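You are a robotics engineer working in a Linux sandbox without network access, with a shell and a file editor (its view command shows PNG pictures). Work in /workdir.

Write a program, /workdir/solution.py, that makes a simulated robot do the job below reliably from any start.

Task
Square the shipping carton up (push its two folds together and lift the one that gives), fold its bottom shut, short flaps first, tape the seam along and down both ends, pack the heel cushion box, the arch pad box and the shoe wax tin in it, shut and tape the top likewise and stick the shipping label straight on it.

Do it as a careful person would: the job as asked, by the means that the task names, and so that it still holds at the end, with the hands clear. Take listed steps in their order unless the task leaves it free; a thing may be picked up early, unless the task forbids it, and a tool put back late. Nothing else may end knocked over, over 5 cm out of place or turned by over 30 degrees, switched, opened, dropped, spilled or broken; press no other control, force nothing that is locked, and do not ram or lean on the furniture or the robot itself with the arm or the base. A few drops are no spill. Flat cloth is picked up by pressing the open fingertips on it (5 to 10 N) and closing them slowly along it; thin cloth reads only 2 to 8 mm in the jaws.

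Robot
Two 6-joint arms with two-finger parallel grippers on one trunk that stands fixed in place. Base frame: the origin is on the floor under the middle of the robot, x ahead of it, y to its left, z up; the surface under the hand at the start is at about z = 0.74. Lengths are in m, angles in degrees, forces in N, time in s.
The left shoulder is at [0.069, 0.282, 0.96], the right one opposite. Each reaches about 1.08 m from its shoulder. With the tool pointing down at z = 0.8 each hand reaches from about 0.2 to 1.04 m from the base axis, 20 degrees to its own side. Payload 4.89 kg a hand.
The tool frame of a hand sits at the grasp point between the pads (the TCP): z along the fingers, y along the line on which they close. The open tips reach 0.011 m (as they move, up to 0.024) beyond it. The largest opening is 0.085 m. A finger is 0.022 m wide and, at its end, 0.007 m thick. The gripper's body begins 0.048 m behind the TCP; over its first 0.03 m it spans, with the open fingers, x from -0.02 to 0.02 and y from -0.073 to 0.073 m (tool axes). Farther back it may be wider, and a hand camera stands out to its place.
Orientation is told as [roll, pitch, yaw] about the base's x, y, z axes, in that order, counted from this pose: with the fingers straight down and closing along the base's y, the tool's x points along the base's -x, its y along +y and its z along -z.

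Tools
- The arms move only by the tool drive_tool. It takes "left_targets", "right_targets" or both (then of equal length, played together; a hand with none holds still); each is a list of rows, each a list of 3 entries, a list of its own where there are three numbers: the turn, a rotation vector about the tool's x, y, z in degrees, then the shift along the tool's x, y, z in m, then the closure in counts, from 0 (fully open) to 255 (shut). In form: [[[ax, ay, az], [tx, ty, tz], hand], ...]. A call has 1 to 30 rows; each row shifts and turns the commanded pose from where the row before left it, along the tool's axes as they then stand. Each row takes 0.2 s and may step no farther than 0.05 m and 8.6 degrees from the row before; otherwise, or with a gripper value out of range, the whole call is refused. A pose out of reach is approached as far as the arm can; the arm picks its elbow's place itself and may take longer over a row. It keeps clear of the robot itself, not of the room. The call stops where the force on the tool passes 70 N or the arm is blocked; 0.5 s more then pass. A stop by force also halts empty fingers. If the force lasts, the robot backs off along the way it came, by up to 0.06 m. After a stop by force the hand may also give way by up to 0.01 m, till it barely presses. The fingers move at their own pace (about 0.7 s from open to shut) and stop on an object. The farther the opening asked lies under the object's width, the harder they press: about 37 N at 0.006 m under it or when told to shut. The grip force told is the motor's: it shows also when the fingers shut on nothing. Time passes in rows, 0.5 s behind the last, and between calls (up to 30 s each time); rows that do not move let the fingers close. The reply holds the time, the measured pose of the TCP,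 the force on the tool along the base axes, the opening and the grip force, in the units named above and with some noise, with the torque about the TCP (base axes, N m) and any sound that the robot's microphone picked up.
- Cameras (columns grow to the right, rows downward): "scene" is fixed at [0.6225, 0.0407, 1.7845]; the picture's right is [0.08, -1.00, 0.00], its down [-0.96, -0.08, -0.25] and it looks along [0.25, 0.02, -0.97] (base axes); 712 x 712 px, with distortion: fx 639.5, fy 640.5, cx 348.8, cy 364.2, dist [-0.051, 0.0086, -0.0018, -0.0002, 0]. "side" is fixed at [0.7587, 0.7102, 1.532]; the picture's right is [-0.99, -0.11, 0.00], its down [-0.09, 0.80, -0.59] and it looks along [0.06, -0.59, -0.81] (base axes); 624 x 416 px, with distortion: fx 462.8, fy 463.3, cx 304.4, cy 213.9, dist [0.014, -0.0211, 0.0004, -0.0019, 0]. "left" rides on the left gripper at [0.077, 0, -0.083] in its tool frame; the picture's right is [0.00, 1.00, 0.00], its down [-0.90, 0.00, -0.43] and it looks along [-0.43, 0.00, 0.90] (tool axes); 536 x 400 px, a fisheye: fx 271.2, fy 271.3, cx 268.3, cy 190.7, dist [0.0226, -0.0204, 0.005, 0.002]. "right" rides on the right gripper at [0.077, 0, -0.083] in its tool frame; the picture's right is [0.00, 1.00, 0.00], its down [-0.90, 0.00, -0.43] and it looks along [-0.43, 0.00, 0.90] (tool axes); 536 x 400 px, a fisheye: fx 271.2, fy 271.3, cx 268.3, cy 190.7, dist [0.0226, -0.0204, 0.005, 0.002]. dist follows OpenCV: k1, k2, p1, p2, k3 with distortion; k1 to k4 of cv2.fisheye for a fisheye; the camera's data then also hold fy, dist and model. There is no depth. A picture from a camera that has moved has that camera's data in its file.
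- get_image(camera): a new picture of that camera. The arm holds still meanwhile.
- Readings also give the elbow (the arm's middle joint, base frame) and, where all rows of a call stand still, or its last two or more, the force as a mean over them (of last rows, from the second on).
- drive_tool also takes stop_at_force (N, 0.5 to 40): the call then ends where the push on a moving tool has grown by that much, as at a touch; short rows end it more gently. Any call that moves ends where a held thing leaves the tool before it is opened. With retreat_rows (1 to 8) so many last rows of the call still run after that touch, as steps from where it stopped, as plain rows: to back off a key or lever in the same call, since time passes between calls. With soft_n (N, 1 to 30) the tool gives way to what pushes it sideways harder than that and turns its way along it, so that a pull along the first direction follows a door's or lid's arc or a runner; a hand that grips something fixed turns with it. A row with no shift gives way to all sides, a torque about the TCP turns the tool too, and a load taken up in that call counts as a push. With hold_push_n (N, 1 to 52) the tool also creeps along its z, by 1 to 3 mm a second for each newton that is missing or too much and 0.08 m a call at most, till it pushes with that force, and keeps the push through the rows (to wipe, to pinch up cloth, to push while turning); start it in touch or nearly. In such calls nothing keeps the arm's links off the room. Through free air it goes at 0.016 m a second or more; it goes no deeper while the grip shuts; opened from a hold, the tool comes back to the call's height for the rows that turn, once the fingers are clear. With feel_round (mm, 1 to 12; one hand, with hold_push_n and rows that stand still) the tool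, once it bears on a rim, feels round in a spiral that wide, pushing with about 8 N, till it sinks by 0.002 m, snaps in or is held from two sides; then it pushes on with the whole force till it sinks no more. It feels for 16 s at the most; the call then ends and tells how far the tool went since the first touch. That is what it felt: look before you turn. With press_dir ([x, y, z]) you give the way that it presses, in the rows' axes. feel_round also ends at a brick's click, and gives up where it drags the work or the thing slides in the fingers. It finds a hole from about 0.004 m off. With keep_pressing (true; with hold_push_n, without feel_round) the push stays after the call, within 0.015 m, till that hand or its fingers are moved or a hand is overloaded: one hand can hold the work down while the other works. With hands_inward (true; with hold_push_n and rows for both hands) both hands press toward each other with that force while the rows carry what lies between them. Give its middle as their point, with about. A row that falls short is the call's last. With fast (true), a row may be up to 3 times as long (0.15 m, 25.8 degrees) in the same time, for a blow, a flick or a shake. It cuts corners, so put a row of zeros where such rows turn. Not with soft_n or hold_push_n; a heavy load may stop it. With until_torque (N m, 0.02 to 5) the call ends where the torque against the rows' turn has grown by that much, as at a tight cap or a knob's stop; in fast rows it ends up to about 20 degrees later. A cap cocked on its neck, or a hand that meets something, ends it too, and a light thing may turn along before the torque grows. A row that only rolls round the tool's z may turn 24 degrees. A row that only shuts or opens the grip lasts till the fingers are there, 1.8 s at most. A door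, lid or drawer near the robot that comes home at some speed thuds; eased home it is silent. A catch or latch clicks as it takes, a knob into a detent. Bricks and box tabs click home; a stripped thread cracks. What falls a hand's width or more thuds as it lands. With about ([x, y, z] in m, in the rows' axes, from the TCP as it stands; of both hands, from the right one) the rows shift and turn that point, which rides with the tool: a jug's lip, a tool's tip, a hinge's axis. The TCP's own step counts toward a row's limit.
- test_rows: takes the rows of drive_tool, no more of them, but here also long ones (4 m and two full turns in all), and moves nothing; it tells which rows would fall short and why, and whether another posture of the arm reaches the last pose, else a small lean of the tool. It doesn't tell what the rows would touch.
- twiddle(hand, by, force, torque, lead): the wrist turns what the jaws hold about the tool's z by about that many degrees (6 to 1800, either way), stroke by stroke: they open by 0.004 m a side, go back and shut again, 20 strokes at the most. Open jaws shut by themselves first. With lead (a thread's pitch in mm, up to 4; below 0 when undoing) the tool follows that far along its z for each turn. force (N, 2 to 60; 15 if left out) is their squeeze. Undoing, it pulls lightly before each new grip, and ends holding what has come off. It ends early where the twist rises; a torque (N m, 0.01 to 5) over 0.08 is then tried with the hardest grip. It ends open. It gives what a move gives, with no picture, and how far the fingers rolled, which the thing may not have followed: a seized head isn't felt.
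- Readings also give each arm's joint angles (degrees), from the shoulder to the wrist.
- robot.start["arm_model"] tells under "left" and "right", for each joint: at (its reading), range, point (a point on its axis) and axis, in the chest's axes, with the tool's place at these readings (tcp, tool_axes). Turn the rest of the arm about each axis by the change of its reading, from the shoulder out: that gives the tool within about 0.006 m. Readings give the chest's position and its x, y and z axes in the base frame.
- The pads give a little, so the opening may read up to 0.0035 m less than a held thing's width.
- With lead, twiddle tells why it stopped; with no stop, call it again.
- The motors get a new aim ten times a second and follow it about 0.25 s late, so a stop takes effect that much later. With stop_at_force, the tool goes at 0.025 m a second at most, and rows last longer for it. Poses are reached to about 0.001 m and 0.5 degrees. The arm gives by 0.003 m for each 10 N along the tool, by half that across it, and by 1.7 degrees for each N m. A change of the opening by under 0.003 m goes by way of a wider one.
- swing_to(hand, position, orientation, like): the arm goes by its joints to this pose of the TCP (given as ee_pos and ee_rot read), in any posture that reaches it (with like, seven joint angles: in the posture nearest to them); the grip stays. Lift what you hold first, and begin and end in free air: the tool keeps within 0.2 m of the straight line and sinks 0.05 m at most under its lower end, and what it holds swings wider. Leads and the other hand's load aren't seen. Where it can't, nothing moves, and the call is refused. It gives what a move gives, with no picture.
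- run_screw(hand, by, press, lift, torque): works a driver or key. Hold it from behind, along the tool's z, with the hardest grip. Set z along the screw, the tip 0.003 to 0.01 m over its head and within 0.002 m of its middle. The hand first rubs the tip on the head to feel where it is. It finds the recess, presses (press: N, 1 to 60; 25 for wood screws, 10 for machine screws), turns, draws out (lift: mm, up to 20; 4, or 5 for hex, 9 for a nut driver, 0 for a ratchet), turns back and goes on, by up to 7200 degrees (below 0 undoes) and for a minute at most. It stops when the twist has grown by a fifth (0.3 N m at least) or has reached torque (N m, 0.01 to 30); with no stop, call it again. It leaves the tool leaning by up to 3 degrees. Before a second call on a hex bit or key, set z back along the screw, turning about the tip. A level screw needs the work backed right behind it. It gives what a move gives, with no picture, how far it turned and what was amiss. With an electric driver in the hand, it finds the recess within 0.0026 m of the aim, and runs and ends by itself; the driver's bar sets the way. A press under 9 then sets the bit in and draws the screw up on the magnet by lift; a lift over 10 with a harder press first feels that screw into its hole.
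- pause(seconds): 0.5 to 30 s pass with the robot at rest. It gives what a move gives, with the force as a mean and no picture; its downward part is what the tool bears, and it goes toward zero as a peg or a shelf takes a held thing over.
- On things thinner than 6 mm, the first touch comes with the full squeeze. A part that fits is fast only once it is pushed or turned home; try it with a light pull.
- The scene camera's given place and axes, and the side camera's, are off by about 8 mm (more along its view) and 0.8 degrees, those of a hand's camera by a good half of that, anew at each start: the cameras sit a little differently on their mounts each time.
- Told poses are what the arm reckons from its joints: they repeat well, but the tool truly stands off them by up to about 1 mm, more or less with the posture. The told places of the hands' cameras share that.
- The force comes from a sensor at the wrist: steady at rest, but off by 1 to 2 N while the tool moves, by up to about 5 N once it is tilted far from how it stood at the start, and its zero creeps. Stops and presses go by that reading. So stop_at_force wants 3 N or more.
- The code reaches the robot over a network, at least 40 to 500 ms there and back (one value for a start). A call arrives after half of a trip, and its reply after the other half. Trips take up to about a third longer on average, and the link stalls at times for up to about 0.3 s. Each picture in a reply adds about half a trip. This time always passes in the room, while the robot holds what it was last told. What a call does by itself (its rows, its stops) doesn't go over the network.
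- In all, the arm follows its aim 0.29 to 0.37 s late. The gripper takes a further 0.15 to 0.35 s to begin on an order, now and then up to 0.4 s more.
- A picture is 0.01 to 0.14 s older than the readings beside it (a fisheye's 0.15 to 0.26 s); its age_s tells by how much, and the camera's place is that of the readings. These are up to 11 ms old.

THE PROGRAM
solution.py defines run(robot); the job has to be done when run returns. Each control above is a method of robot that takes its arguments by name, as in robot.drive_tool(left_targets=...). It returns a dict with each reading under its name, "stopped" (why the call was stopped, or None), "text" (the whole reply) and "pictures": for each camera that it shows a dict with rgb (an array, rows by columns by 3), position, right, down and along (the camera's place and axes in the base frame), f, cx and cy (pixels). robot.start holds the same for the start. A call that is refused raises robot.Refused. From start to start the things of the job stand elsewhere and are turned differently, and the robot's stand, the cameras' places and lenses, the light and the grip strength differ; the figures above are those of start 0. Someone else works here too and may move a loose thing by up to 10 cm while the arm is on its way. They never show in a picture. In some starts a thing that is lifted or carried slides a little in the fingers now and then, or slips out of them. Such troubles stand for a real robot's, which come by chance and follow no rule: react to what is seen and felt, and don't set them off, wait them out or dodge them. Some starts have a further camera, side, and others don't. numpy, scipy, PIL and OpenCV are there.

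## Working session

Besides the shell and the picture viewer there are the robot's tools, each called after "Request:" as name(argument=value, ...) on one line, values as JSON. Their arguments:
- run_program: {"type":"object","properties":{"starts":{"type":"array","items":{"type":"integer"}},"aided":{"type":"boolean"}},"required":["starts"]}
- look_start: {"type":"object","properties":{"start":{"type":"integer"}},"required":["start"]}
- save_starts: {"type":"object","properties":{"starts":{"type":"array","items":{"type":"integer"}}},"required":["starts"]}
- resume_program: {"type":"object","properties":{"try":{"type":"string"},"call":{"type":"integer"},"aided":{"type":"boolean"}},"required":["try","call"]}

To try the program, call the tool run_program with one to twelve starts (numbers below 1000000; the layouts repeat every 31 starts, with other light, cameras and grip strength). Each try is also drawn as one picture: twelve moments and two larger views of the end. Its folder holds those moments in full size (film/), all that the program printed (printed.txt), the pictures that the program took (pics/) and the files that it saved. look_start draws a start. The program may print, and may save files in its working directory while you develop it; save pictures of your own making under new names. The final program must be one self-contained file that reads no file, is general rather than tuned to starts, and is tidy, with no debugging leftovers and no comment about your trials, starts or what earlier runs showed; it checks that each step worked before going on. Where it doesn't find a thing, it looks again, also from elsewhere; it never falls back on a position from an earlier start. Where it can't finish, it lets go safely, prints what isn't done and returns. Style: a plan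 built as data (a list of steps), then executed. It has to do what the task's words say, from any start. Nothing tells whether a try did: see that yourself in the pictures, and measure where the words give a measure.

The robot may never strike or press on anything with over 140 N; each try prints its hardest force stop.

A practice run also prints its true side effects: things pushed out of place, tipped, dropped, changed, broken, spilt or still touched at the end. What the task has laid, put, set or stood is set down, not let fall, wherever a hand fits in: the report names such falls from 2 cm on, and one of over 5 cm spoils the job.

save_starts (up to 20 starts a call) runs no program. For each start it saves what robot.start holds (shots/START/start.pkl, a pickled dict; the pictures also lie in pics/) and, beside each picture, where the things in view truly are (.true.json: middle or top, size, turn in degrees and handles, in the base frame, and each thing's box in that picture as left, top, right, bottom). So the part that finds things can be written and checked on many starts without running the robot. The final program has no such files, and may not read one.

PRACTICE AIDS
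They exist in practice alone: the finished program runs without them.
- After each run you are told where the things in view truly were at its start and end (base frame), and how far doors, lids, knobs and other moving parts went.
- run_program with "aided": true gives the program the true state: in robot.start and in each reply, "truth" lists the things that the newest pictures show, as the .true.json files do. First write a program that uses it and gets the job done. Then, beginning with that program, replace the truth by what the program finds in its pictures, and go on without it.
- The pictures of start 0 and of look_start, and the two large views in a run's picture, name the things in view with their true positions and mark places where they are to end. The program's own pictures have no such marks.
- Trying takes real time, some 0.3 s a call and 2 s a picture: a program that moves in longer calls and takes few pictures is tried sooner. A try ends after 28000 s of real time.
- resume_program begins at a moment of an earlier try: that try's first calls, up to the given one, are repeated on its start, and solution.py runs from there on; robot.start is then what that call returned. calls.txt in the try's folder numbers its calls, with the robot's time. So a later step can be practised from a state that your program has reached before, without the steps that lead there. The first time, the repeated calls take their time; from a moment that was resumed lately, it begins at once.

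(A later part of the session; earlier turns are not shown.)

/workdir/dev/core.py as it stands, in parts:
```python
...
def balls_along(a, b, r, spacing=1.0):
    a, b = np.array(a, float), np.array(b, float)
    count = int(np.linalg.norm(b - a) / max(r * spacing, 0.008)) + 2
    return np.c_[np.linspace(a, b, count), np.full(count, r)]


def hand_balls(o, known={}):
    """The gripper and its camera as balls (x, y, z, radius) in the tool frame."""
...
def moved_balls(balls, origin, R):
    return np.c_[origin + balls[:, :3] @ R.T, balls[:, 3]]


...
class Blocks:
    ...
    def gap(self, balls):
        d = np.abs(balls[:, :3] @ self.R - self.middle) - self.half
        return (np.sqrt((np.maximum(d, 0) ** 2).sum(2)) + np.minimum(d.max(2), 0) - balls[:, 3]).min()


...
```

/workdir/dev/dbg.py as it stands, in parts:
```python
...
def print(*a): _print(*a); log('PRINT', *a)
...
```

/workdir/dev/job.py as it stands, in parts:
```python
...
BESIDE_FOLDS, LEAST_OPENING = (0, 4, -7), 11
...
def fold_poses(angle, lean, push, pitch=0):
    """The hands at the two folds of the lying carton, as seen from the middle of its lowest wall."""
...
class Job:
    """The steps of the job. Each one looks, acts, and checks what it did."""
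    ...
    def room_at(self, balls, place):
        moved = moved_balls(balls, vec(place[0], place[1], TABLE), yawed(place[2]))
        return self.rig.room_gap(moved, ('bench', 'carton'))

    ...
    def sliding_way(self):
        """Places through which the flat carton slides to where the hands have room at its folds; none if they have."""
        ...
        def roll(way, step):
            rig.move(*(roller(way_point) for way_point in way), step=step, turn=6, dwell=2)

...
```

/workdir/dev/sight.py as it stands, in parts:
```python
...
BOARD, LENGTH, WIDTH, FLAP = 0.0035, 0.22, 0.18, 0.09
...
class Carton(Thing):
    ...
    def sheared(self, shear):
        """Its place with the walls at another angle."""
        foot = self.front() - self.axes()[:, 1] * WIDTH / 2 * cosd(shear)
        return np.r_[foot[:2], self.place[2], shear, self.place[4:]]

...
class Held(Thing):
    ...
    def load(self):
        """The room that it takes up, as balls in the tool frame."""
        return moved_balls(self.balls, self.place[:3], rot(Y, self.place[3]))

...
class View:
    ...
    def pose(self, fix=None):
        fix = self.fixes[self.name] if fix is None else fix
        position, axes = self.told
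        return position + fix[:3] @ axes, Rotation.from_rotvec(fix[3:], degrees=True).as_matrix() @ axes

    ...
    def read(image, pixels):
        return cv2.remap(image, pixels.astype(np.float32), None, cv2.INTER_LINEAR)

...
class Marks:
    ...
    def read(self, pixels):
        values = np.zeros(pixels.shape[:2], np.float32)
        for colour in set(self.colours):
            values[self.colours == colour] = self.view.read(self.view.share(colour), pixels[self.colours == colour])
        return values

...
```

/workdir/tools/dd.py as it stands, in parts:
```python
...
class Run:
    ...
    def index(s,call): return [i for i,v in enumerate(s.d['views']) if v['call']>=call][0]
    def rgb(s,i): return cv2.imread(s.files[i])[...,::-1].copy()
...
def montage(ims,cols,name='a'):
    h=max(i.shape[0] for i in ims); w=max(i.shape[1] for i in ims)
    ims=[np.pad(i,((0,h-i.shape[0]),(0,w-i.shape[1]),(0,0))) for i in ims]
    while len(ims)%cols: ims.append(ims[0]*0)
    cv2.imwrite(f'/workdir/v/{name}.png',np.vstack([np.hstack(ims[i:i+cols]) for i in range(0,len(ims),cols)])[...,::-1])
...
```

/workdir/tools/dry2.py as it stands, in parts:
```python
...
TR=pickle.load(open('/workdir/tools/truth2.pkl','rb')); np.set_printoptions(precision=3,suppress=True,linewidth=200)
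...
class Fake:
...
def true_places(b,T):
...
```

```bash
cd /workdir; cat tools/dd.py | head -80; cat /tmp/w.py; ls runs/034_start47/film | head -20
```

```text
# helpers to replay the vision of a logged run: R=Run('029_start2'); R.view(i); R.fit(i)
import pickle,io,sys,glob,os,time
from copy import deepcopy
exec(compile(''.join(open('/workdir/dev/%s.py'%n).read() for n in('core','sight','scene','job')),'solution.py','exec'))
np.set_printoptions(precision=1,suppress=True,linewidth=200)
def thaw(b):
    class U(pickle.Unpickler):
        def persistent_load(s,i): return None if i in('robot','reading','none') else globals()[i[4:]]
    return U(io.BytesIO(b)).load()
class Run:
    def __init__(s,name):
        s.name=name; s.dir='/workdir/runs/'+name; s.d=thaw(open(s.dir+'/dump.pkl','rb').read()); s.cache={}
        s.files=sorted((f for f in glob.glob(s.dir+'/pics/*.png') if '/000_' not in f),key=lambda f:int(os.path.basename(f).split('_')[0]))
        s.files=s.files[-len(s.d['views']):]; s.fits=s.d['fits']
    def index(s,call): return [i for i,v in enumerate(s.d['views']) if v['call']>=call][0]
    def rgb(s,i): return cv2.imread(s.files[i])[...,::-1].copy()
    def view(s,i,fixes):
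        v=s.d['views'][i]; assert v['name'] in s.files[i],(v['name'],s.files[i])
        rgb=s.rgb(i); w=View(v['name'],dict(v['picture'],rgb=rgb),v['arms'].astype(float),fixes,dict(v['mats'])); w.rgb=rgb; return w
    def fit(s,i):
        f=s.fits[i]; return deepcopy(f['thing']),[s.view(j,f['fixes']) for j in f['views']],f['others'],f
def draw(view,parts,others=(),reach=0.004,scale=2):
    im=cv2.resize(view.rgb,None,fx=scale,fy=scale,interpolation=cv2.INTER_CUBIC).astype(np.float32)
    im*=0.6+0.4*cv2.resize(view.free,im.shape[1::-1])[...,None]; im=im.clip(0,255).astype(np.uint8)
    for m in measured_marks([view],parts,others,reach) if parts else ():
        for p,e,f,s in zip(view.project(m.points),m.edge,m.found,m.seen):
            P=lambda q:(int((q[0]+.5)*scale*16-8),int((q[1]+.5)*scale*16-8))
            if abs(p).max()>3000: continue
            cv2.circle(im,P(p),20,(255,255,255) if f else (255,0,0) if s else (0,0,255),-1,cv2.LINE_AA,4)
            if f: cv2.circle(im,P(e),14,(255,0,255),-1,cv2.LINE_AA,4)
    return im
def montage(ims,cols,name='a'):
    h=max(i.shape[0] for i in ims); w=max(i.shape[1] for i in ims)
    ims=[np.pad(i,((0,h-i.shape[0]),(0,w-i.shape[1]),(0,0))) for i in ims]
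    while len(ims)%cols: ims.append(ims[0]*0)
    cv2.imwrite(f'/workdir/v/{name}.png',np.vstack([np.hstack(ims[i:i+cols]) for i in range(0,len(ims),cols)])[...,::-1])
def around(view,im,P,half,scale=2):
    u=(view.project(P)*scale).astype(int); im=np.pad(im,((half*3,half*3),(half*3,half*3),(0,0))); u=np.clip(u,-half,np.array(im.shape[1::-1])-5*half)+half*3
    return im[u[1]-half:u[1]+half,u[0]-half:u[0]+half]
def rectify(view,origin,u,v,ur,vr,res=0.0005):
    U,V=np.meshgrid(np.arange(*ur,res),np.arange(*vr,res)); P=origin+U[...,None]*u+V[...,None]*v
    im=cv2.remap(view.rgb,view.project(P).astype(np.float32),None,cv2.INTER_CUBIC)
    for t in np.arange(np.ceil(vr[0]*100),vr[1]*100): im[int((t/100-vr[0])/res),:8 if t%5 else 20]=(255,255,255)
    return im
def walls(R,i,which=(1,2)):
    th,views,others,f=R.fit(i); th.place=f['true'] if f['true'] is not None else f['result']; o,Q=th.top(); ims=[]
    for v,end in zip([views[k] for k in which],(1,-1)): ims.append(rectify(v,o+Q[:,0]*end*HALF_LENGTH,Q[:,1],-Z,(-0.07,0.07),(-0.02,0.125)))
    return ims+[rectify(views[which[0]],o,Q[:,1],Q[:,0],(-0.14,0.14),(-0.145,0.145),0.001)]
exec(open('/workdir/tools/dd.py').read())
import re
ims=[]
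for name in sys.argv[1:]:
    R=Run(name); L=open(R.dir+'/log.txt').read().split('\n')
    idx=[int(re.search(r'loc#(\d+)',L[i-1])[1]) for i,l in enumerate(L) if l.startswith('   tape') and 'loc#' in L[i-1]]
    for i in idx[:2]: ims+=walls(R,i)
montage(ims,6)
00_0s.png
01_98s.png
02_193s.png
03_402s.png
04_503s.png
05_654s.png
06_753s.png
07_808s.png
08_904s.png
09_968s.png
10_1070s.png
11_1129s.png
```

```bash
cd /workdir; awk '/== step 20/,/== step 21/' runs/034_start42/log.txt | cut -c1-190; grep -n "tape gun" runs/034_start42/log.txt | grep loc | head -3 | cut -c1-150;  echo; grep -B12 -A16 "PRINT Trouble" runs/034_start62/log.txt | cut -c1-190; grep -n "tape gun" runs/034_start62/log.txt | grep loc | cut -c1-150
```

```text
== step 20 put the gun back after call 364 rss 328
365 717.7 put_back:1523/tr[30] |l 621 420 1079 F0.1 0.0 0.2 o84.6 |r 968 -441 883 F0.5 0.9 -3.7 o21.8
366 719.0 put_back:1523/tr[2] |l 621 420 1080 F0.1 0.1 0.5 o84.6 |r 966 -451 879 F0.3 1.4 -4.0 o21.8
   HELD#58 tape gun 3.3 -2.9 2.1 -3.8 share 1.00 firm 7 seen 21
369 722.4 put_back:1525[5] |r 978 -455 810 F-2.4 -2.0 31.4 o0.0
370 723.6 set_down:1510[12] |r 979 -455 812 F-0.8 1.9 6.4 o0.0 STOP in row 2 (right hand): the force on the tool changed
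FAILURE the tape gun has slipped out of the fingers [('return_gun', 1541), ('put_back', 1526), ('set_down', 1511), ('require', 1942), ('require', 26)]
PRINT Trouble while trying to put the gun back: the tape gun has slipped out of the fingers.
372 728.8 recover:1756/tr/fi[15] |r 808 -445 1047 F-0.3 1.6 0.2 o85.0
   SYNC right 0.9 -0.3 -2.0 -0.0 -0.0 -0.0
   loc#59 tape gun 971.9 -261.0 105.3 | sh 0.83 fm 28 n 144 fits 1 cpu 0.1 | err -1.9 1.1 0.3
376 734.6 recover:1756/tr/fi[13] |l 578 27 1061 F-1.0 -0.2 0.8 o84.6 |r 791 -108 1060 F0.2 0.9 1.6 o85.0
   loc#60 carton 740.1 38.9 50.7 88.7 90.8 88.0 270.0 | sh 0.87 fm 104 n 440 fits 4 cpu 0.7 | err 0.6 -0.1 -0.3 0.2 0.8 -2.2 bbf=90 btf=90 ftf=90 lbf=90 ltf=90 lw=88 rbf=90 rtf=90 z792 tilt9
== step 20 put the gun back after call 380 rss 328
381 744.2 take:1467/tr/ap[25] |r 976 -463 846 F-1.5 0.8 0.3 o55.4 T-0.10 -0.18 -0.06 g0
   loc#61 tape gun 971.3 -264.4 105.4 | sh 0.82 fm 18 n 111 fits 1 cpu 0.1 | err -2.6 -2.3 0.4
385 747.5 take:1469[2] |r 980 -458 807 F-0.4 0.7 1.7 o55.4 T-0.15 -0.02 -0.03 g0
386 750.3 take:1470[2] |r 983 -442 769 F-0.1 -1.4 2.7 o55.4 T-0.12 -0.06 0.03 g0
387 751.9 take:1471/gr[1] |r 981 -441 774 F-3.6 1.5 12.5 o23.8 T-0.38 0.60 -0.01 g39
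388 753.7 take:1481[4] |r 973 -441 839 F0.1 0.9 1.2 o0.0 T-0.15 0.05 -0.02 g28
FAILURE the tape gun has slipped out of the fingers [('return_gun', 1540), ('take_gun', 1535), ('take', 1482), ('check_hold', 1500), ('see_hold', 1490), ('require', 1942), ('require', 26)]
PRINT Trouble while trying to put the gun back: the tape gun has slipped out of the fingers.
392 760.8 recover:1756/tr/fi[17] |r 860 -506 1049 F0.0 0.3 0.2 o85.0
   loc#62 tape gun 992.4 -270.3 103.9 | sh 0.85 fm 34 n 144 fits 1 cpu 0.1 | err -1.1 1.0 -0.1
396 767.0 recover:1756/tr/fi[15] |l 768 196 1061 F0.2 -0.5 -0.4 o84.6 |r 795 -110 1061 F0.0 0.9 1.6 o85.0
   loc#63 carton 740.5 38.5 50.4 87.8 82.5 86.4 270.0 | sh 0.91 fm 133 n 456 fits 4 cpu 0.7 | err 1.0 -0.5 -0.6 -0.7 -7.5 -3.8 btf=90 fbf=90 ftf=90 lbf=90 ltf=90 lw=88 rtf=90 z792 tilt90
== step 20 put the gun back after call 400 rss 328
      choose [-10] 0.015
401 776.8 take:1467/tr/ap[28] |r 992 -472 846 F-0.3 0.9 -0.2 o55.4 T-0.10 -0.03 -0.04 g0
   loc#64 tape gun 991.6 -273.8 103.9 | sh 0.82 fm 18 n 111 fits 1 cpu 0.1 | err -1.9 -2.5 -0.1
405 780.1 take:1469[2] |r 996 -467 808 F-0.9 1.4 1.4 o55.4 T-0.23 -0.11 -0.07 g0
406 782.9 take:1470[2] |r 998 -451 770 F-0.4 -1.4 3.0 o55.4 T-0.14 0.06 0.03 g0
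407 785.1 take:1471/gr[1] |r 996 -451 774 F-2.9 -0.7 10.9 o22.6 T-0.13 0.53 0.11 g39
408 786.8 take:1481[4] |r 989 -450 838 F-0.6 0.5 -4.2 o21.8 T-0.31 -0.22 -0.05 g40
   HELD#65 tape gun 8.8 -1.6 0.3 0.1 share 1.00 firm 7 seen 19
411 792.3 put_back:1523/tr[14] |l 621 420 1080 F0.0 -0.3 0.3 o84.6 |r 966 -456 877 F-0.1 -0.8 -3.5 o21.8
   HELD#66 tape gun 8.5 -2.0 1.0 0.8 share 1.00 firm 7 seen 19
414 795.8 put_back:1525[5] |r 976 -456 788 F-0.3 0.6 -3.2 o21.8
415 797.8 set_down:1510[12] |r 976 -456 773 F-0.3 0.6 -1.7 o21.8 STOP in row 6 (right hand): the force on the tool changed
416 799.5 set_down:1517/gr[1] |r 976 -456 773 F0.0 0.1 0.6 o55.8
417 800.9 put_back:1530[3] |r 968 -478 852 F-0.2 -0.1 0.3 o55.8
== step 21 check the top tape after call 417 rss 328
5:   loc#0 tape gun 1007.4 -270.7 92.1 | sh 0.90 fm 44 n 315 fits 3 cpu 3.7 | err -1.1 1.1 0.1
83:   loc#20 tape gun 1008.6 -275.4 91.3 | sh 0.83 fm 19 n 111 fits 1 cpu 0.1 | err 0.1 -3.6 -0.7
244:   loc#54 tape gun 1014.3 -275.3 89.1 | sh 0.82 fm 17 n 108 fits 1 cpu 0.1 | err -0.2 -2.8 -0.9

110 238.9 fold_long_flaps:1448[0] |l 755 59 960 F-2.9 -3.4 5.5 o50.5 |r 702 -4 959 F1.3 2.3 3.6 o50.5
111 240.7 fold_long_flaps:1449[4] |l 786 96 1034 F-1.0 -0.6 -0.5 o50.5 |r 672 -40 1035 F-0.6 0.5 -1.2 o50.5
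112 244.9 fold_long_flaps:1451/tr/fi[14] |l 591 108 1150 F-0.2 -0.8 -1.9 o85.1 |r 638 -103 1150 F-0.5 0.3 0.1 o85.1
   loc#19 carton 728.1 28.2 50.0 88.7 87.1 49.7 90.0 | sh 0.88 fm 188 n 648 fits 4 cpu 0.7 | err 0.6 0.2 0.1 -0.0 -1.4 -0.5 bbf=48 fbf=52 ftf=1 lbf=88 lw=89 rbf=88 z881 tilt90
== step 8 tape the bottom after call 116 rss 324
117 254.3 take:1467/tr/ap[21] |r 900 -389 847 F0.4 0.6 0.0 o55.1 T-0.12 0.04 0.04 g0
   loc#20 tape gun 936.2 -197.4 89.2 | sh 0.89 fm 22 n 119 fits 1 cpu 0.1 | err 1.7 -1.9 -0.8
121 258.1 take:1469[2] |r 899 -385 808 F0.2 0.1 -0.3 o55.1 T-0.02 0.02 0.02 g0
122 261.0 take:1470[2] |r 900 -369 768 F-0.2 -0.9 -0.9 o55.1 T-0.01 0.01 0.06 g0
123 262.8 take:1471/gr[1] |r 900 -369 771 F0.6 0.0 2.7 o22.0 T0.04 0.07 0.02 g32
124 264.6 take:1481[4] |r 889 -370 838 F-0.3 0.3 -0.7 o0.0 T-0.05 -0.03 -0.01 g26
FAILURE the tape gun has slipped out of the fingers [('tape', 1563), ('take_gun', 1535), ('take', 1482), ('check_hold', 1500), ('see_hold', 1490), ('require', 1942), ('require', 26)]
PRINT Trouble while trying to tape the bottom: the tape gun has slipped out of the fingers.
128 273.7 recover:1756/tr/fi[23] |l 730 -225 1049 F0.5 -1.9 -1.3 o85.1 |r 854 -464 1048 F-0.8 1.0 -1.3 o85.1
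   loc#21 tape gun 943.4 -202.6 88.3 | sh 0.88 fm 39 n 208 fits 1 cpu 0.1 | err -1.1 1.8 0.3
133 280.4 recover:1756/tr/fi[11] |l 674 178 1150 F-1.1 -2.1 -1.0 o85.1 |r 714 -131 1150 F-0.2 0.1 0.2 o85.1
   loc#22 carton 727.8 28.0 49.6 89.8 86.9 49.0 90.0 | sh 0.82 fm 130 n 578 fits 4 cpu 0.7 | err 0.3 0.0 -0.3 1.1 -1.6 -1.2 bbf=48 fbf=52 ftf=1 lbf=88 lw=89 rbf=88 z881 tilt90
== step 8 tape the bottom after call 137 rss 328
138 290.4 take:1467/tr/ap[24] |r 903 -397 847 F0.0 -0.2 0.3 o55.1 T0.00 -0.01 0.01 g0
   loc#23 tape gun 944.5 -206.0 87.5 | sh 0.90 fm 23 n 119 fits 1 cpu 0.1 | err 0.1 -1.6 -0.5
142 294.1 take:1469[2] |r 902 -392 808 F0.2 0.4 -0.2 o55.1 T-0.05 0.02 0.03 g0
143 297.1 take:1470[2] |r 902 -377 768 F0.2 0.0 0.2 o55.1 T-0.04 0.03 0.01 g0
144 298.8 take:1471/gr[1] |r 902 -376 770 F0.6 0.1 2.6 o22.0 T-0.15 0.04 -0.06 g33
145 300.9 take:1481[4] |r 892 -377 838 F0.2 0.6 -5.1 o22.0 T-0.32 -0.06 0.00 g32
   HELD#24 tape gun 1.8 -1.4 0.9 -0.8 share 1.00 firm 6 seen 21
148 304.9 tape:1564/tr/ap[5] |l 680 70 1057 F-0.3 -1.5 -1.1 o85.1
   loc#25 carton 728.0 28.0 49.6 89.8 86.9 49.0 90.0 | sh 0.82 fm 114 n 397 fits 1 cpu 0.1 | err 0.5 -0.0 -0.3 1.1 -1.6 -1.2 bbf=48 fbf=52 lbf=88 lw=89 rbf=88 z881 tilt90
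152 310.1 tape:1566[9] |l 679 71 952 F2.1 -3.2 12.4 o67.3
153 317.5 tape:1570/tr[30] |r 894 -111 1079 F-1.8 2.8 -4.5 o22.0 T0.00 -0.02 -0.44 g33
5:   loc#0 tape gun 934.6 -193.6 90.1 | sh 0.91 fm 52 n 364 fits 3 cpu 3.5 | err 0.1 1.9 0.1
84:   loc#20 tape gun 936.2 -197.4 89.2 | sh 0.89 fm 22 n 119 fits 1 cpu 0.1 | err 1.7 -1.9 -0.8
92:   loc#21 tape gun 943.4 -202.6 88.3 | sh 0.88 fm 39 n 208 fits 1 cpu 0.1 | err -1.1 1.8 0.3
97:   loc#23 tape gun 944.5 -206.0 87.5 | sh 0.90 fm 23 n 119 fits 1 cpu 0.1 | err 0.1 -1.6 -0.5
```

```bash
cd /workdir; grep -n "^ *36[5-9]\|^ *37[0-2]" runs/034_start42/calls.txt | cut -c1-300; cat > /tmp/a.py <<'E'
exec(open('/workdir/tools/dd.py').read())
R=Run('034_start42'); i=R.index(367)
print([(v['call'],v['name']) for v in R.d['views'][i:i+6]])
ims=[R.rgb(j) for j in (i,i+1,i+2)]
ims[1]=cv2.resize(ims[1][:400,312:],None,fx=1,fy=1)
im0=cv2.imread(sorted(glob.glob(R.dir+'/pics/000_scene.png'))[0])[...,::-1][:400,312:] if glob.glob(R.dir+'/pics/000_scene.png') else R.rgb(0)[:400,312:]
montage(ims+[im0],2)
E
python3 /tmp/a.py; awk '/== step 9/,/== step 10/' runs/034_start42/log.txt | cut -c1-170; grep -A7 "== step 19" runs/034_start42/log.txt | cut -c1-170
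```

```text
365:365 717.7 s drive_tool
366:366 719.0 s drive_tool
367:367 720.2 s pause
368:368 720.5 s get_image
369:369 722.4 s drive_tool
370:370 723.6 s drive_tool
371:371 724.8 s pause
372:372 728.8 s drive_tool
[(368, 'right'), (374, 'scene'), (375, 'right'), (378, 'scene'), (379, 'left'), (380, 'right')]
== step 9 put the gun back after call 154 rss 324
155 323.6 put_back:1523/tr[30] |l 620 420 1080 F-0.2 0.1 0.2 o84.6 |r 972 -430 929 F-1.0 0.4 -3.2 o21.8
156 325.6 put_back:1523/tr[2] |l 621 420 1080 F-0.1 0.3 -0.5 o84.6 |r 969 -449 880 F-0.3 0.0 -2.6 o21.8
   HELD#24 tape gun 0.6 -2.4 0.4 0.6 share 1.00 firm 6 seen 20
159 329.1 put_back:1525[5] |r 978 -448 790 F-1.3 0.7 -2.9 o21.8
160 331.1 set_down:1510[12] |r 978 -448 774 F-1.8 0.0 -2.1 o21.8 STOP in row 7 (right hand): the force on the tool changed
161 332.6 set_down:1517/gr[1] |r 978 -448 774 F-0.7 0.7 1.2 o55.8
162 334.0 put_back:1530[3] |r 972 -470 852 F-0.6 1.4 0.2 o55.8
== step 10 check the bottom tape after call 162 rss 324
== step 19 tape the top after call 327 rss 328
328 635.8 take:1467/tr/ap[23] |r 970 -473 847 F-0.4 0.6 1.1 o55.4 T-0.11 -0.06 -0.03 g0
   loc#54 tape gun 1014.3 -275.3 89.1 | sh 0.82 fm 17 n 108 fits 1 cpu 0.1 | err -0.2 -2.8 -0.9
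332 639.2 take:1469[3] |r 972 -464 809 F0.3 1.0 1.4 o55.4 T-0.14 0.06 0.00 g0
333 642.0 take:1470[2] |r 977 -448 769 F-0.3 1.4 1.2 o55.4 T-0.21 -0.03 -0.03 g0
334 643.9 take:1471/gr[1] |r 975 -448 773 F-1.9 -0.4 7.6 o21.8 T-0.10 0.31 0.06 g40
335 645.7 take:1481[4] |r 967 -448 839 F-0.1 1.7 -3.6 o21.8 T-0.46 -0.09 -0.03 g40
   HELD#55 tape gun 2.0 -1.6 0.3 0.6 share 1.00 firm 6 seen 20
```

View /workdir/v/a.png

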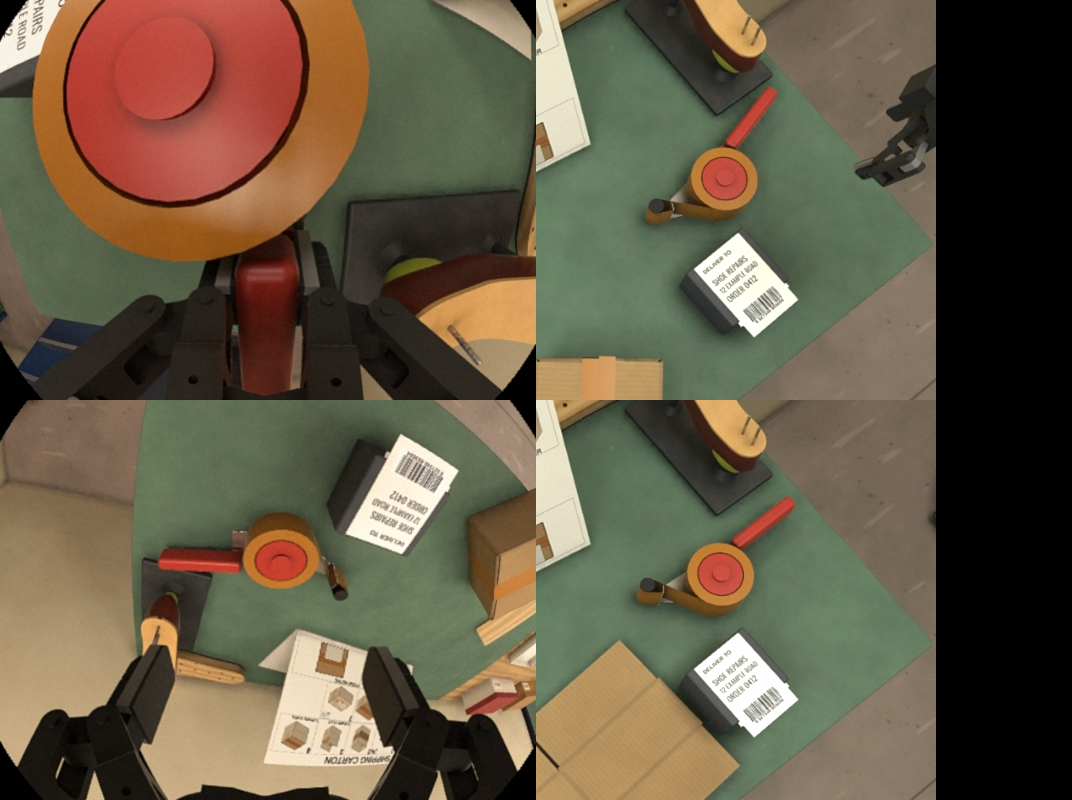

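```bash
cd /workdir; grep -h "PRINT Trouble" runs/0[23]*/log.txt | sort | uniq -c | sort -rn | cut -c1-150 | head -40; sed -n 1,175p dev/sight.py
```

```text
      8 PRINT Trouble while trying to tape the bottom: the tape gun has slid in the fingers.
      6 PRINT Trouble while trying to pack the arch pad box: there is no room for the arms.
      5 PRINT Trouble while trying to tape the bottom: the tape gun finds nothing to stand on.
      3 PRINT Trouble while trying to check the bottom tape: the tape does not cover the seam.
      2 PRINT Trouble while trying to put the gun back: the tape gun has slipped out of the fingers.
      1 PRINT Trouble while trying to tape the bottom: the tape gun has slipped out of the fingers.
      1 PRINT Trouble while trying to set the carton square: the carton does not stay square.
      1 PRINT Trouble while trying to pack the heel cushion box: the heel cushion box has slid in the fingers.
      1 PRINT Trouble while trying to make room at the folds of the carton: the carton did not slide along.
      1 PRINT Trouble while trying to check the top tape: the tape does not cover the seam.


# ------------------------------------------------------------------ shapes

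BOARD, LENGTH, WIDTH, FLAP = 0.0035, 0.22, 0.18, 0.09
SHORT_HINGE, LONG_HINGE = 0.047, 0.051
HALF_LENGTH, HALF_WIDTH, HALF_HEIGHT = LENGTH / 2 + BOARD, WIDTH / 2 + BOARD, LONG_HINGE + BOARD / 2
LYING, BOTTOM_UP, TURNED, TOP_UP = 0, 90, 180, 270
FLAPS_OPEN, SHORT_FOLDED, LONG_FOLDED, FLAPS_SHUT = FLAP_STATES = (0, 0), (72, 0), (85, 50), (90, 90)
LABEL_LENGTH, LABEL_WIDTH, FEEDER_HEIGHT = 0.138, 0.092, 0.075
ORDER_BOARD = vec(0.15, 0.22, 0.009)
ROLL, HANDLE, GUN_HEIGHT = vec(-0.1063, 0.0623, 0), vec(-0.2324, 0.0346, 0), 0.029
SQUARE = np.array([[[-1, -1, z], [1, -1, z], [1, 1, z], [-1, 1, z]] for z in (-1, 1)]) / 2
ROUND = np.array([[[cosd(a), sind(a), z] for a in range(0, 360, 12)] for z in (-1, 1)]) / 2

Part = namedtuple('Part', 'corners colour outlined', defaults=(None, True))


def block(centre, size, R=EYE, form=SQUARE):
    return centre + (form * size) @ R.T


def placed(parts, origin, R):
    return [part._replace(corners=origin + part.corners @ R.T) for part in parts]


def all_corners(parts):
    return np.vstack([part.corners.reshape(-1, 3) for part in parts])


def carton_parts(shear, bottom, top):
    """Walls and flaps round the carton's middle: x toward its top, y along it, z from front to back."""
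    slant = vec(0, -cosd(shear), sind(shear))
    parts = []
    for sign in (-1, 1):
        for is_long, along, out, middle in ((0, slant, np.cross(slant, X), Y * LENGTH / 2), (1, Y, Z, slant * WIDTH / 2)):
            length, hinge = (LENGTH, LONG_HINGE) if is_long else (WIDTH, SHORT_HINGE)
            out, middle = sign * out, sign * (middle + out * BOARD / 2)
            parts.append(Part(block(middle, (2 * hinge, length + 0.002, BOARD), np.column_stack([X, along, out])), 'card'))
            for end, angles in ((-X, bottom), (X, top)):
                c, s = cosd(angles[is_long]), sind(angles[is_long])
                axes = np.column_stack([end * c - out * s, along, out * c + end * s])
                centre = middle + end * hinge + axes[:, 0] * FLAP / 2
                parts.append(Part(block(centre, (FLAP, length - 0.005, BOARD), axes), 'card'))
    return parts


class Thing:
    """Something on the bench: place is x, y, yaw and whatever else its shape depends on."""
    spread, grain, least_share = (0.05, 0.05, 30), 0.008, 0.6
    turns = np.arange(-90, 90, 12)

    def __init__(self, name, *place):
        self.name, self.place = name, np.array(place or (0, 0, 0), float)
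        self.elsewhere = []

    def foot(self):
        return vec(self.place[0], self.place[1], TABLE)

    def middle(self):
        return all_corners(self.parts()).mean(0)

    def axes(self):
        return yawed(self.place[2])

    def parts(self, place=None):
        place = self.place if place is None else place
        return placed(self.shape(*place[3:]), vec(place[0], place[1], TABLE), yawed(place[2]))

    def is_near(self, place, distance, angle):
        return np.linalg.norm(self.place[:2] - place[:2]) < distance and abs(wrap(self.place[2] - place[2])) < angle

    def other_shapes(self):
        """Its place with each other shape that it might have."""
        return []

    def shape_in_hand(self):
        return self.shape(*self.place[3:])

    def sidestep(self):
        """How the open fingers, once they are down beside it, move to where they grip it."""
        return np.zeros(3)


class Carton(Thing):
    """Its place goes on with the angle between its walls, those of its upper flaps, and how far it is tipped."""
    grain, least_share, turns = 0.012, 0.5, np.arange(-48, 49, 8)
    opened, bottom_shut = False, False

    shear = property(lambda self: self.place[3])
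    flaps = property(lambda self: self.place[4:6])
    tipped = property(lambda self: self.place[6])

    @property
    def spread(self):
        return (0.05, 0.05, 30, 3 if self.bottom_shut else 15 * self.opened) + (15 * self.is_standing(),) * 2

    def is_standing(self):
        return self.tipped in (BOTTOM_UP, TOP_UP)

    def shape(self, shear, short, long, tipped):
        bottom = (short, long) if tipped == BOTTOM_UP else (90 * self.bottom_shut,) * 2
        top = (short, long) if tipped == TOP_UP else (0, 0)
        return placed(carton_parts(shear, bottom, top), Z * self.height(shear, tipped), rot(Y, tipped))

    @staticmethod
    def height(shear, tipped):
        """How high the middle of its walls is over the bench."""
        return {BOTTOM_UP: LONG_HINGE + FLAP, TOP_UP: HALF_HEIGHT}.get(tipped, BOARD + WIDTH / 2 * sind(shear))

    def middle(self):
        return self.foot() + Z * self.height(self.shear, self.tipped)

    def front(self):
        """The middle of the wall on which it lies."""
        return self.foot() + self.axes()[:, 1] * WIDTH / 2 * cosd(self.shear)

    def sheared(self, shear):
        """Its place with the walls at another angle."""
        foot = self.front() - self.axes()[:, 1] * WIDTH / 2 * cosd(shear)
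        return np.r_[foot[:2], self.place[2], shear, self.place[4:]]

    def top(self):
        """Origin and axes of its upper face as it stands: x along the seam, y across it."""
        return self.middle() + Z * HALF_HEIGHT, yawed(self.place[2] + 90)

    def other_shapes(self):
        if self.is_standing():
            return [np.r_[self.place[:4], flaps, self.tipped] for flaps in FLAP_STATES if np.abs(self.flaps - flaps).max() > 15]
        return [self.sheared(shear) for shear in range(5, 100, 15) if self.opened and not self.bottom_shut]


class Article(Thing):
    """A box of the order; its place goes on with the height at which it stands."""
    least_share, play, most_turn, righting = 0.45, (0.02, 0.003, 0.01, 15), 25, 0

    def __init__(self, name, size, colour):
        super().__init__(name, 0, 0, 0, ORDER_BOARD[2])
        self.size, self.colour = np.array(size), 'printed ' + colour

    def shape(self, lift):
        return [Part(block(Z * (lift + self.size[2] / 2), self.size), self.colour)]


class Tin(Article):
    spread, turns = (0.05, 0.05), np.zeros(1)

    def shape(self, lift):
        return [Part(block(Z * (lift + self.size[2] / 2), self.size, form=ROUND), self.colour),
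                Part(block(Z * (lift + self.size[2]), (0.046, 0.046, 0.0004), form=ROUND), 'white')]


class OrderBoard(Thing):
    def shape(self):
        return [Part(block(Z * ORDER_BOARD[2] / 2, ORDER_BOARD), 'card')]


class Gun(Thing):
    """The tape gun on its side, placed by its roller: x toward its nose, y toward its blade."""
    turns, play, most_turn, righting = np.arange(-180, 180, 9), (0.01, 0.001, 0.001, 20), 8, 30

    def shape(self):
        return placed([Part(block(ROLL + 0.0266 * Z, (0.0726, 0.0726, 0.0004), form=ROUND), 'red'),
                       Part(block(HANDLE, (0.126, 0.0197, 0.0234)), 'red'),
                       Part(block(ROLL, (0.104, 0.104, 0.051), form=ROUND), None, False),
                       Part(block(vec(-0.02, 0.01, 0), (0.064, 0.044, 0.058)), None, False)], Z * GUN_HEIGHT, EYE)

    def shape_in_hand(self):
        return self.shape()[:1]

    def sidestep(self):
        """The fingers come up against the roll, which keeps the gun from tipping between them."""
        return self.axes()[:, 0] * 0.009
```

```bash
cd /workdir; cat tools/dry2.py; cat tools/dryall.sh
```

```text
# dry2.py starts... : kinematic dry run of the whole plan with stubbed vision
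import sys,os,time,pickle,builtins
src=''.join(open('/workdir/dev/%s.py'%n).read() for n in('core','sight','scene','job'))
exec(compile(src,'solution.py','exec'))
TR=pickle.load(open('/workdir/tools/truth2.pkl','rb')); np.set_printoptions(precision=3,suppress=True,linewidth=200)
VERB=os.environ.get('V'); LIM=float(os.environ.get('LIM',0.003))
class Fake:
    def __init__(s,st):
        s.t=0; s.n=0; s.pics=0; s.P={h:Pose(st[h+'_ee_pos'],Rotation.from_euler('xyz',st[h+'_ee_rot'],degrees=True).as_matrix()@DOWN,st[h+'_opening']) for h in HANDS}; s.job=None; s.tq=0; s.start=s.rd(); s.notes={}; s.width=None
    def rd(s):
        d={'t':s.t,'stopped':None,'text':'heard: rip, snap'}; s.tq+=0.6
        for h in HANDS:
            d[h+'_ee_pos']=s.P[h].p.tolist(); d[h+'_ee_rot']=Rotation.from_matrix(s.P[h].R@DOWN).as_euler('xyz',degrees=True).tolist(); d[h+'_opening']=s.P[h].o; d[h+'_contact_force']=[0,0,0]; d[h+'_grip_force']=35; d[h+'_ft_torque']=[-s.tq*.64,-s.tq*.77,0]
            if s.job and s.width and s.width[0]==h and s.P[h].o<s.width[1]: d[h+'_opening']=s.width[1]
        return d
    def pause(s,seconds): s.t+=seconds+0.3; return s.rd()
    def drive_tool(s,left_targets=None,right_targets=None,**kw):
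        T={h:t for h,t in zip(HANDS,(left_targets,right_targets)) if t}; s.n+=1; n=len(next(iter(T.values()))); worst={}; rig=s.job.rig
        f=sys._getframe().f_back; trav=False
        while f.f_code.co_name in('play','move','travel','grip','roll','approach'): trav|=f.f_code.co_name=='travel'; f=f.f_back
        for i in range(n):
            for h,t in T.items():
                a,d,g=t[i]; P=s.P[h]
                assert np.linalg.norm(d)<=0.05 and np.linalg.norm(a)<=8.6,(a,d)
                q0=joints(h,P); s.P[h]=P=Pose(P.p+P.R@d,P.R@Rotation.from_rotvec(np.radians(a)).as_matrix(),OPEN*(1-g/255)); q=joints(h,P)
                if slack(q)<-2: worst[h+' limit']=np.round(q)
                if np.abs(q-q0).max()>30: worst[h+' jump']=np.round(q-q0)
            if i%2 and i<n-1: continue
            B={h:rig.body(h,s.P[h].opened(max(s.P[h].o,s.width[1] if s.width and s.width[0]==h and rig.load[h] is not None else 0))) for h in HANDS}
            G={'arms':ball_gap(*B.values())}; G.update({h[0]+'-'+k:b.gap(B[h]) for h in T for k,b in rig.room.items()})
            for k,v in G.items():
                if k[2:]=='carton' and not trav and f.f_code.co_name not in('pack','set_down'): continue
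                if k[2:]=='bench' and f.f_code.co_name in('open_up','make_room','set_square','take','set_down','put_back'): continue
                if f.f_code.co_name in('take','set_down','put_back') and (k[2:] in('order board',) or f.f_code.co_name=='take' and k[2:]==f.f_locals['thing'].name and (n==1 or k[2]=='s')): continue
                if f.f_code.co_name=='set_down' and k[2:]=='carton': v=rig.room['carton'].gap(B[k[0]=='l' and 'left' or 'right'][lambda_(B[k[0]=='l' and 'left' or 'right'])]) if 0 else rig.room['carton'].gap((lambda b:b[b[:,2]>TABLE+0.035])(B['left' if k[0]=='l' else 'right']))
                if f.f_code.co_name=='label' and k=='r-label feeder': continue
                if v<LIM: worst[k]=round(float(min(v,worst.get(k,1))),4)
        s.t+=0.2*n+0.8
        if worst: print('   !!',s.title,'|',f.f_code.co_name,f.f_lineno,'travel' if trav else '',worst)
        r=s.rd()
        if f.f_code.co_name=='set_down' and 'stop_at_force' in kw: r['stopped']='touch'
        return r
def true_places(b,T):
    t=T['shipping carton inside']; y=t['yaw']+90; c=np.array(t['top'])+yawed(y)@vec(0.045,-0.09,0); b.carton.place[:3]=c[0],c[1],y
    ok=True
    for th,n in [(b.gun,'red tape gun'),(b.feeder,'shipping label'),(b.board,'arch pad box')]+[(g,g.name) for g in b.goods.values()]:
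        t=T.get(n)
        if not t and n=='shipping label' and 'label feeder' in T: t=dict(T['label feeder']); t['centre']=np.array(t['centre'])-yawed(t['yaw']+90)@X*0.014
        if not t: print('missing',n); ok=False; continue
        c=np.array(t['centre']); y=t['yaw']
        if th is b.gun: c=c-yawed(y)@vec(-0.1425,0.0515,0)
        if th is b.feeder: y+=90
        th.place[:3]=c[0],c[1],y; b.things.append(th)
    b.things.append(b.carton); b.back=back_of_bench(max(1.02,b.gun.place[0]+0.07),b.carton.place[1]+0.27); b.map_room(); b.surveyed=True; return ok
def shoot(self,*c): self.rig.pause(); self.rig.robot.t+=0.5*len(c); self.rig.robot.pics+=len(c); return []
Bench.shoot=shoot; Bench.locate=lambda *a,**k:True
Job.see_hold=lambda self,h: self.bench.shoot(h)
refine=lambda *a,**k: Fit(0,0,0,0)
Rig.bear_down=Bench.calibrate=lambda *a: None
_take=Job.take
def take(self,hand,thing,grasp,width,*a): self.rig.robot.width=(hand,width); _take(self,hand,thing,grasp,width,*a)
Job.take=take
_sd=Job.set_down
def sd(self,*a): _sd(self,*a); self.rig.robot.width=None
Job.set_down=sd
_choose=Rig.choose
def choose(self,options,stations,ignore=(),enough=0.02):
    o=_choose(self,options,stations,ignore,enough); l=self.leeway(stations(o),ignore)
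    if (VERB or l<min(enough-0.004,0.008)) and not isinstance(o,Pose) and not(isinstance(o,tuple) and isinstance(o[1],Pose)): print('      choose',self.robot.title,o,'%.3f'%l)
    return o
Rig.choose=choose
if __name__=='__main__':
  for s in map(int,sys.argv[1:]):
    st=pickle.load(open(f'/workdir/shots/{s}/start.pkl','rb')); F=Fake(st); F.job=job=Job(F); t0=time.process_time(); print('== start',s); F.title='survey'
    job.rig.travel({h: camera_pose(vec(0.55, 0.03 + 0.3 * SIDE[h], 1.2), vec(0.82, 0.03 + 0.28 * SIDE[h], TABLE)) for h in HANDS})
    if not true_places(job.bench,TR[s]): continue
    print('   flat',job.carton.place[:3],'->',job.sliding_way()[-1:],'work',job.work_place())
    for step in PLAN[1:]:
        F.title=step.title; t1=F.t; c1=time.process_time()
        try: step.action(job,*step.arguments)
        except Failure as e:
            import traceback; print('   FAIL',step.title,e,[(f.name,f.lineno) for f in traceback.extract_tb(e.__traceback__)][1:]); break
        if VERB: print('   %-40s sim %.0f cpu %.1f'%(step.title,F.t-t1,time.process_time()-c1))
    print('   calls',F.n,'pics',F.pics,'sim',round(F.t),'cpu',round(time.process_time()-t0,1))
#!/bin/bash
cd /workdir; export OMP_NUM_THREADS=1 OPENBLAS_NUM_THREADS=1
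python3 tools/dry2.py $(seq 0 15) > /tmp/d1.txt 2>&1 & python3 tools/dry2.py $(seq 16 30) > /tmp/d2.txt 2>&1; wait
cat /tmp/d1.txt /tmp/d2.txt | awk '/== start/{h=$3;next} /^   flat/{f=$0;next} /^   calls/{next} {if(h!=""){print "== " h f; h=""} print}' | cut -c1-190
```

```bash
cd /workdir; for d in runs/03*; do echo -n "$d: "; awk '/== step 1 /{f=1} f' $d/log.txt | grep "loc#" | grep -v "carton\| label " | awk '{printf "%s%s(%s,%s) ", $2,$3,$(4+($3=="pad"?0:0)),$5}' | cut -c1-220; echo; done 2>/dev/null | head -40; sed -n 175,215p dev/sight.py
```

```text
runs/030_start0: tapegun(934.6,-198.2) tapegun(930.5,-194.1) heelcush(872.6,435.0) archpad(816.0,378.5) shoewax(761.9,317.9) 

runs/030_start2: 
runs/030_start22: orderboa(782.6,165.9) archpad(771.1,503.1) shoewax(696.0,564.3) heelcush(845.2,487.0) archpad(770.3,515.7) shoewax(694.5,563.2) heelcush(839.2,489.1) archpad(771.9,520.0) shoewax(694.8,561.5) heelcush(843.7,477.3) archpa

runs/030_start3: 
runs/031_start0: tapegun(937.4,-197.9) tapegun(930.3,-190.0) tapegun(937.4,-195.7) tapegun(939.8,-184.5) tapegun(934.1,-175.2) tapegun(941.6,-180.2) 

runs/031_start2: tapegun(939.3,-264.0) 

runs/031_start22: tapegun(943.8,-159.2) 

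runs/031_start3: tapegun(940.8,-314.6) heelcush(917.8,336.4) 

runs/032_start22: 
runs/032_start33: 
runs/032_start34: 
runs/032_start35: 
runs/032_start36: 
runs/032_start37: 
runs/032_start38: 
runs/032_start39: 
runs/033_start22: tapegun(944.2,-159.2) heelcush(839.1,468.7) archpad(766.7,504.2) shoewax(697.0,533.3) 

runs/033_start24: tapegun(947.6,-83.0) 

runs/033_start33: tapegun(941.8,-264.2) 

runs/033_start37: tapegun(940.2,-315.7) heelcush(752.1,237.1) 

runs/034_start42: tapegun(1008.6,-275.4) tapegun(1014.3,-275.3) tapegun(971.9,-261.0) tapegun(971.3,-264.4) tapegun(992.4,-270.3) tapegun(991.6,-273.8) 

runs/034_start44: tapegun(930.2,-321.0) 

runs/034_start47: tapegun(935.9,-288.4) 

runs/034_start50: shoewax(719.1,281.9) tapegun(939.9,-206.6) 

runs/034_start51: tapegun(938.3,-186.9) heelcush(858.9,339.1) archpad(780.0,353.1) tapegun(941.1,-185.1) 


class Label(Thing):
    """The shipping label; its place goes on with the height at which it lies."""
    turns = np.arange(-60, 61, 10)

    def shape(self, height):
        return [Part(block(Z * height, (LABEL_LENGTH, LABEL_WIDTH, 0.0004)), 'white')]


class Feeder(Label):
    """The label feeder, placed by the label that it holds out."""

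    def shape(self, height):
        body = block(vec(0.014, 0, height / 2 - 0.0005), (0.118, 0.12, height - 0.001))
        return super().shape(height) + [Part(body, None, False)]


class Held(Thing):
    """A thing in a hand; its place is how far it has slid along the tool's axes and turned between the pads."""

    def __init__(self, thing, grasp, balls):
        super().__init__(thing.name, 0, 0, 0, 0)
        self.thing, self.pose, self.balls = thing, grasp, moved_balls(balls, *grasp.inverse())
        self.gripped, self.spread = placed(thing.shape_in_hand(), *grasp.inverse()), thing.play

    def load(self):
        """The room that it takes up, as balls in the tool frame."""
        return moved_balls(self.balls, self.place[:3], rot(Y, self.place[3]))

    def parts(self, place=None):
        place = self.place if place is None else place
        return placed(placed(self.gripped, place[:3], rot(Y, place[3])), self.pose.p, self.pose.R)

    def other_shapes(self):
        return [vec(0, 0, 0, turn) for turn in (-25, 25, -50, 50)]

    def carrying(self, pose):
        """The hand's pose that brings the thing to where this pose would, had it not slid."""
        R = pose.R @ rot(Y, -np.clip(self.place[3], -self.thing.righting, self.thing.righting))
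        return Pose(pose.p - R @ (self.place[:3] * (1, 0, 1)), R, pose.o)
```

```bash
cd /workdir; cat > /tmp/a.py <<'E'
import sys; sys.argv=['x']
exec(open('/workdir/tools/dry2.py').read().split("if __name__")[0])
for s in range(31):
    st=pickle.load(open(f'/workdir/shots/{s}/start.pkl','rb')); F=Fake(st); F.job=job=Job(F); F.title=''
    if not true_places(job.bench,TR[s]): continue
    c=job.carton; w=job.sliding_way()
    if w: c.place[:3]=w[-1]
    out=[]
    for shear in (90,131):
        parts=c.parts(c.sheared(shear)); balls=[]
        for p in parts:
            for a,b in zip(p.corners[0],np.roll(p.corners[0],1,0)): balls.append(balls_along(a,b,0.002))
        balls=np.vstack(balls)
        g={n:b.gap(balls) for n,b in job.rig.room.items() if n not in('bench','carton','back')}
        n=min(g,key=g.get); out.append('%s %.0f'%(n,g[n]*1000))
        g={n:v for n,v in g.items() if n in job.bench.goods}; n=min(g,key=g.get); out.append('%s %.0f'%(n,g[n]*1000))
    hands = np.vstack([moved_balls(hand_balls(pose.o), pose.p + Y * WIDTH / 2, pose.R) for pose in fold_poses(*BESIDE_FOLDS).values()])
    hr=hands[(hands[:,2]<0.12)&(hands[:,1]<0)]
    if s in (19,) or min(int(o.split()[-1]) for o in out)<35: print(s,c.place[:3],out,'right room %.0f'%(1000*job.room_at(hr,c.place)))
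E
python3 /tmp/a.py; grep -h -A12 "== step 3 " runs/03[34]*/log.txt | grep "loc#" | grep carton | cut -c1-60 | paste - - | head -20
```

```text
0 [ 0.765  0.024 -7.   ] ['order board 25', 'shoe wax tin 56', 'order board 25', 'shoe wax tin 27'] right room 25
3 [ 0.788 -0.07   0.   ] ['order board 13', 'shoe wax tin 47', 'order board 12', 'shoe wax tin 21'] right room 19
5 [0.75  0.076 0.   ] ['order board 20', 'shoe wax tin 56', 'order board 18', 'shoe wax tin 27'] right room 15
6 [ 0.765 -0.074  0.   ] ['order board 26', 'heel cushion box 47', 'order board 26', 'heel cushion box 27'] right room 15
8 [0.75  0.041 0.   ] ['order board 22', 'arch pad box 63', 'order board 18', 'arch pad box 24'] right room 53
9 [ 0.765 -0.058  0.   ] ['order board 15', 'shoe wax tin 52', 'order board 13', 'shoe wax tin 41'] right room 16
10 [ 0.75  -0.061  0.   ] ['order board 45', 'shoe wax tin 58', 'order board 33', 'shoe wax tin 36'] right room 65
11 [ 0.75   0.039 -7.   ] ['order board 21', 'arch pad box 36', 'arch pad box 4', 'arch pad box 4'] right room 25
12 [ 0.75  -0.022  0.   ] ['order board 44', 'heel cushion box 64', 'heel cushion box 23', 'heel cushion box 23'] right room 63
13 [ 0.81  -0.069  7.   ] ['order board 25', 'shoe wax tin 68', 'order board 25', 'arch pad box 38'] right room 17
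16 [ 0.75  -0.053  0.   ] ['order board 23', 'heel cushion box 38', 'order board 15', 'heel cushion box 15'] right room 23
17 [ 0.75  -0.025  0.   ] ['order board 36', 'shoe wax tin 59', 'shoe wax tin 26', 'shoe wax tin 26'] right room 28
18 [0.75  0.182 0.   ] ['order board 24', 'heel cushion box 28', 'heel cushion box -5', 'heel cushion box -5'] right room 21
19 [0.81 0.01 0.  ] ['order board 22', 'shoe wax tin 27', 'shoe wax tin 14', 'shoe wax tin 14'] right room 5
20 [0.75  0.046 0.   ] ['order board 12', 'heel cushion box 32', 'heel cushion box 7', 'heel cushion box 7'] right room 7
21 [ 0.75  -0.024  0.   ] ['order board 20', 'heel cushion box 41', 'order board 15', 'heel cushion box 19'] right room 17
24 [0.795 0.216 0.   ] ['order board 20', 'shoe wax tin 59', 'order board 18', 'shoe wax tin 42'] right room 19
26 [0.75  0.041 0.   ] ['order board 42', 'arch pad box 83', 'order board 31', 'arch pad box 47'] right room 26
27 [ 0.75  -0.003  0.   ] ['order board 5', 'heel cushion box 10', 'heel cushion box -12', 'heel cushion box -12'] right room 6
28 [0.81  0.147 7.   ] ['order board 18', 'shoe wax tin 35', 'order board 14', 'shoe wax tin 26'] right room 17
29 [ 0.75  -0.003  0.   ] ['order board 23', 'heel cushion box 43', 'order board 22', 'heel cushion box 22'] right room 30
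30 [ 0.765 -0.069 -7.   ] ['order board 19', 'shoe wax tin 44', 'shoe wax tin 17', 'shoe wax tin 17'] right room 14
   loc#10 carton 752.5 73.7 -0.6 17.7 0.0 0.0 0.0 | sh 0.65 	   loc#11 carton 765.1 147.1 -6.8 77.8 0.0 0.0 0.0 | sh 0.89
   loc#10 carton 805.4 220.0 2.0 18.4 0.0 0.0 0.0 | sh 0.74 	   loc#11 carton 811.5 292.4 -4.0 71.1 0.0 0.0 0.0 | sh 0.89
   loc#13 carton 812.0 293.1 -4.3 71.0 0.0 0.0 0.0 | sh 0.86	   loc#14 carton 812.9 310.4 -4.1 82.7 0.0 0.0 0.0 | sh 0.90
   loc#8 carton 789.3 -14.4 -0.4 18.2 0.0 0.0 0.0 | sh 0.82 	   loc#9 carton 803.1 59.3 -6.8 79.2 0.0 0.0 0.0 | sh 0.92 f
   loc#10 carton 773.2 -70.2 -1.8 17.6 0.0 0.0 0.0 | sh 0.78	   loc#11 carton 787.6 2.7 -7.8 78.9 0.0 0.0 0.0 | sh 0.89 f
   loc#10 carton 763.4 34.4 -4.0 17.3 0.0 0.0 0.0 | sh 0.62 	   loc#11 carton 781.0 106.9 -10.2 78.9 0.0 0.0 0.0 | sh 0.8
   loc#10 carton 813.6 -65.0 6.7 17.3 0.0 0.0 0.0 | sh 0.73 	   loc#11 carton 816.4 9.7 1.3 79.2 0.0 0.0 0.0 | sh 0.93 fm
   loc#10 carton 762.6 -52.9 2.9 17.6 0.0 0.0 0.0 | sh 0.71 	   loc#11 carton 771.6 20.7 -3.4 78.6 0.0 0.0 0.0 | sh 0.87 
   loc#10 carton 818.5 16.0 -1.2 16.8 0.0 0.0 0.0 | sh 0.66 	   loc#11 carton 833.4 87.8 -8.3 77.7 0.0 0.0 0.0 | sh 0.86 
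   loc#10 carton 754.4 50.4 -0.4 18.3 0.0 0.0 0.0 | sh 0.63 	   loc#11 carton 769.1 124.4 -7.2 79.1 0.0 0.0 0.0 | sh 0.95
   loc#10 carton 812.5 154.8 0.6 18.3 0.0 0.0 0.0 | sh 0.75 	   loc#11 carton 822.8 228.8 -4.9 79.9 0.0 0.0 0.0 | sh 0.87
   loc#10 carton 754.6 6.3 -0.4 17.8 0.0 0.0 0.0 | sh 0.76 f	   loc#11 carton 769.2 79.8 -6.8 79.1 0.0 0.0 0.0 | sh 0.94 
   loc#10 carton 770.9 30.8 -7.4 18.1 0.0 0.0 0.0 | sh 0.72 	   loc#11 carton 792.3 102.8 -13.3 79.5 0.0 0.0 0.0 | sh 0.9
```

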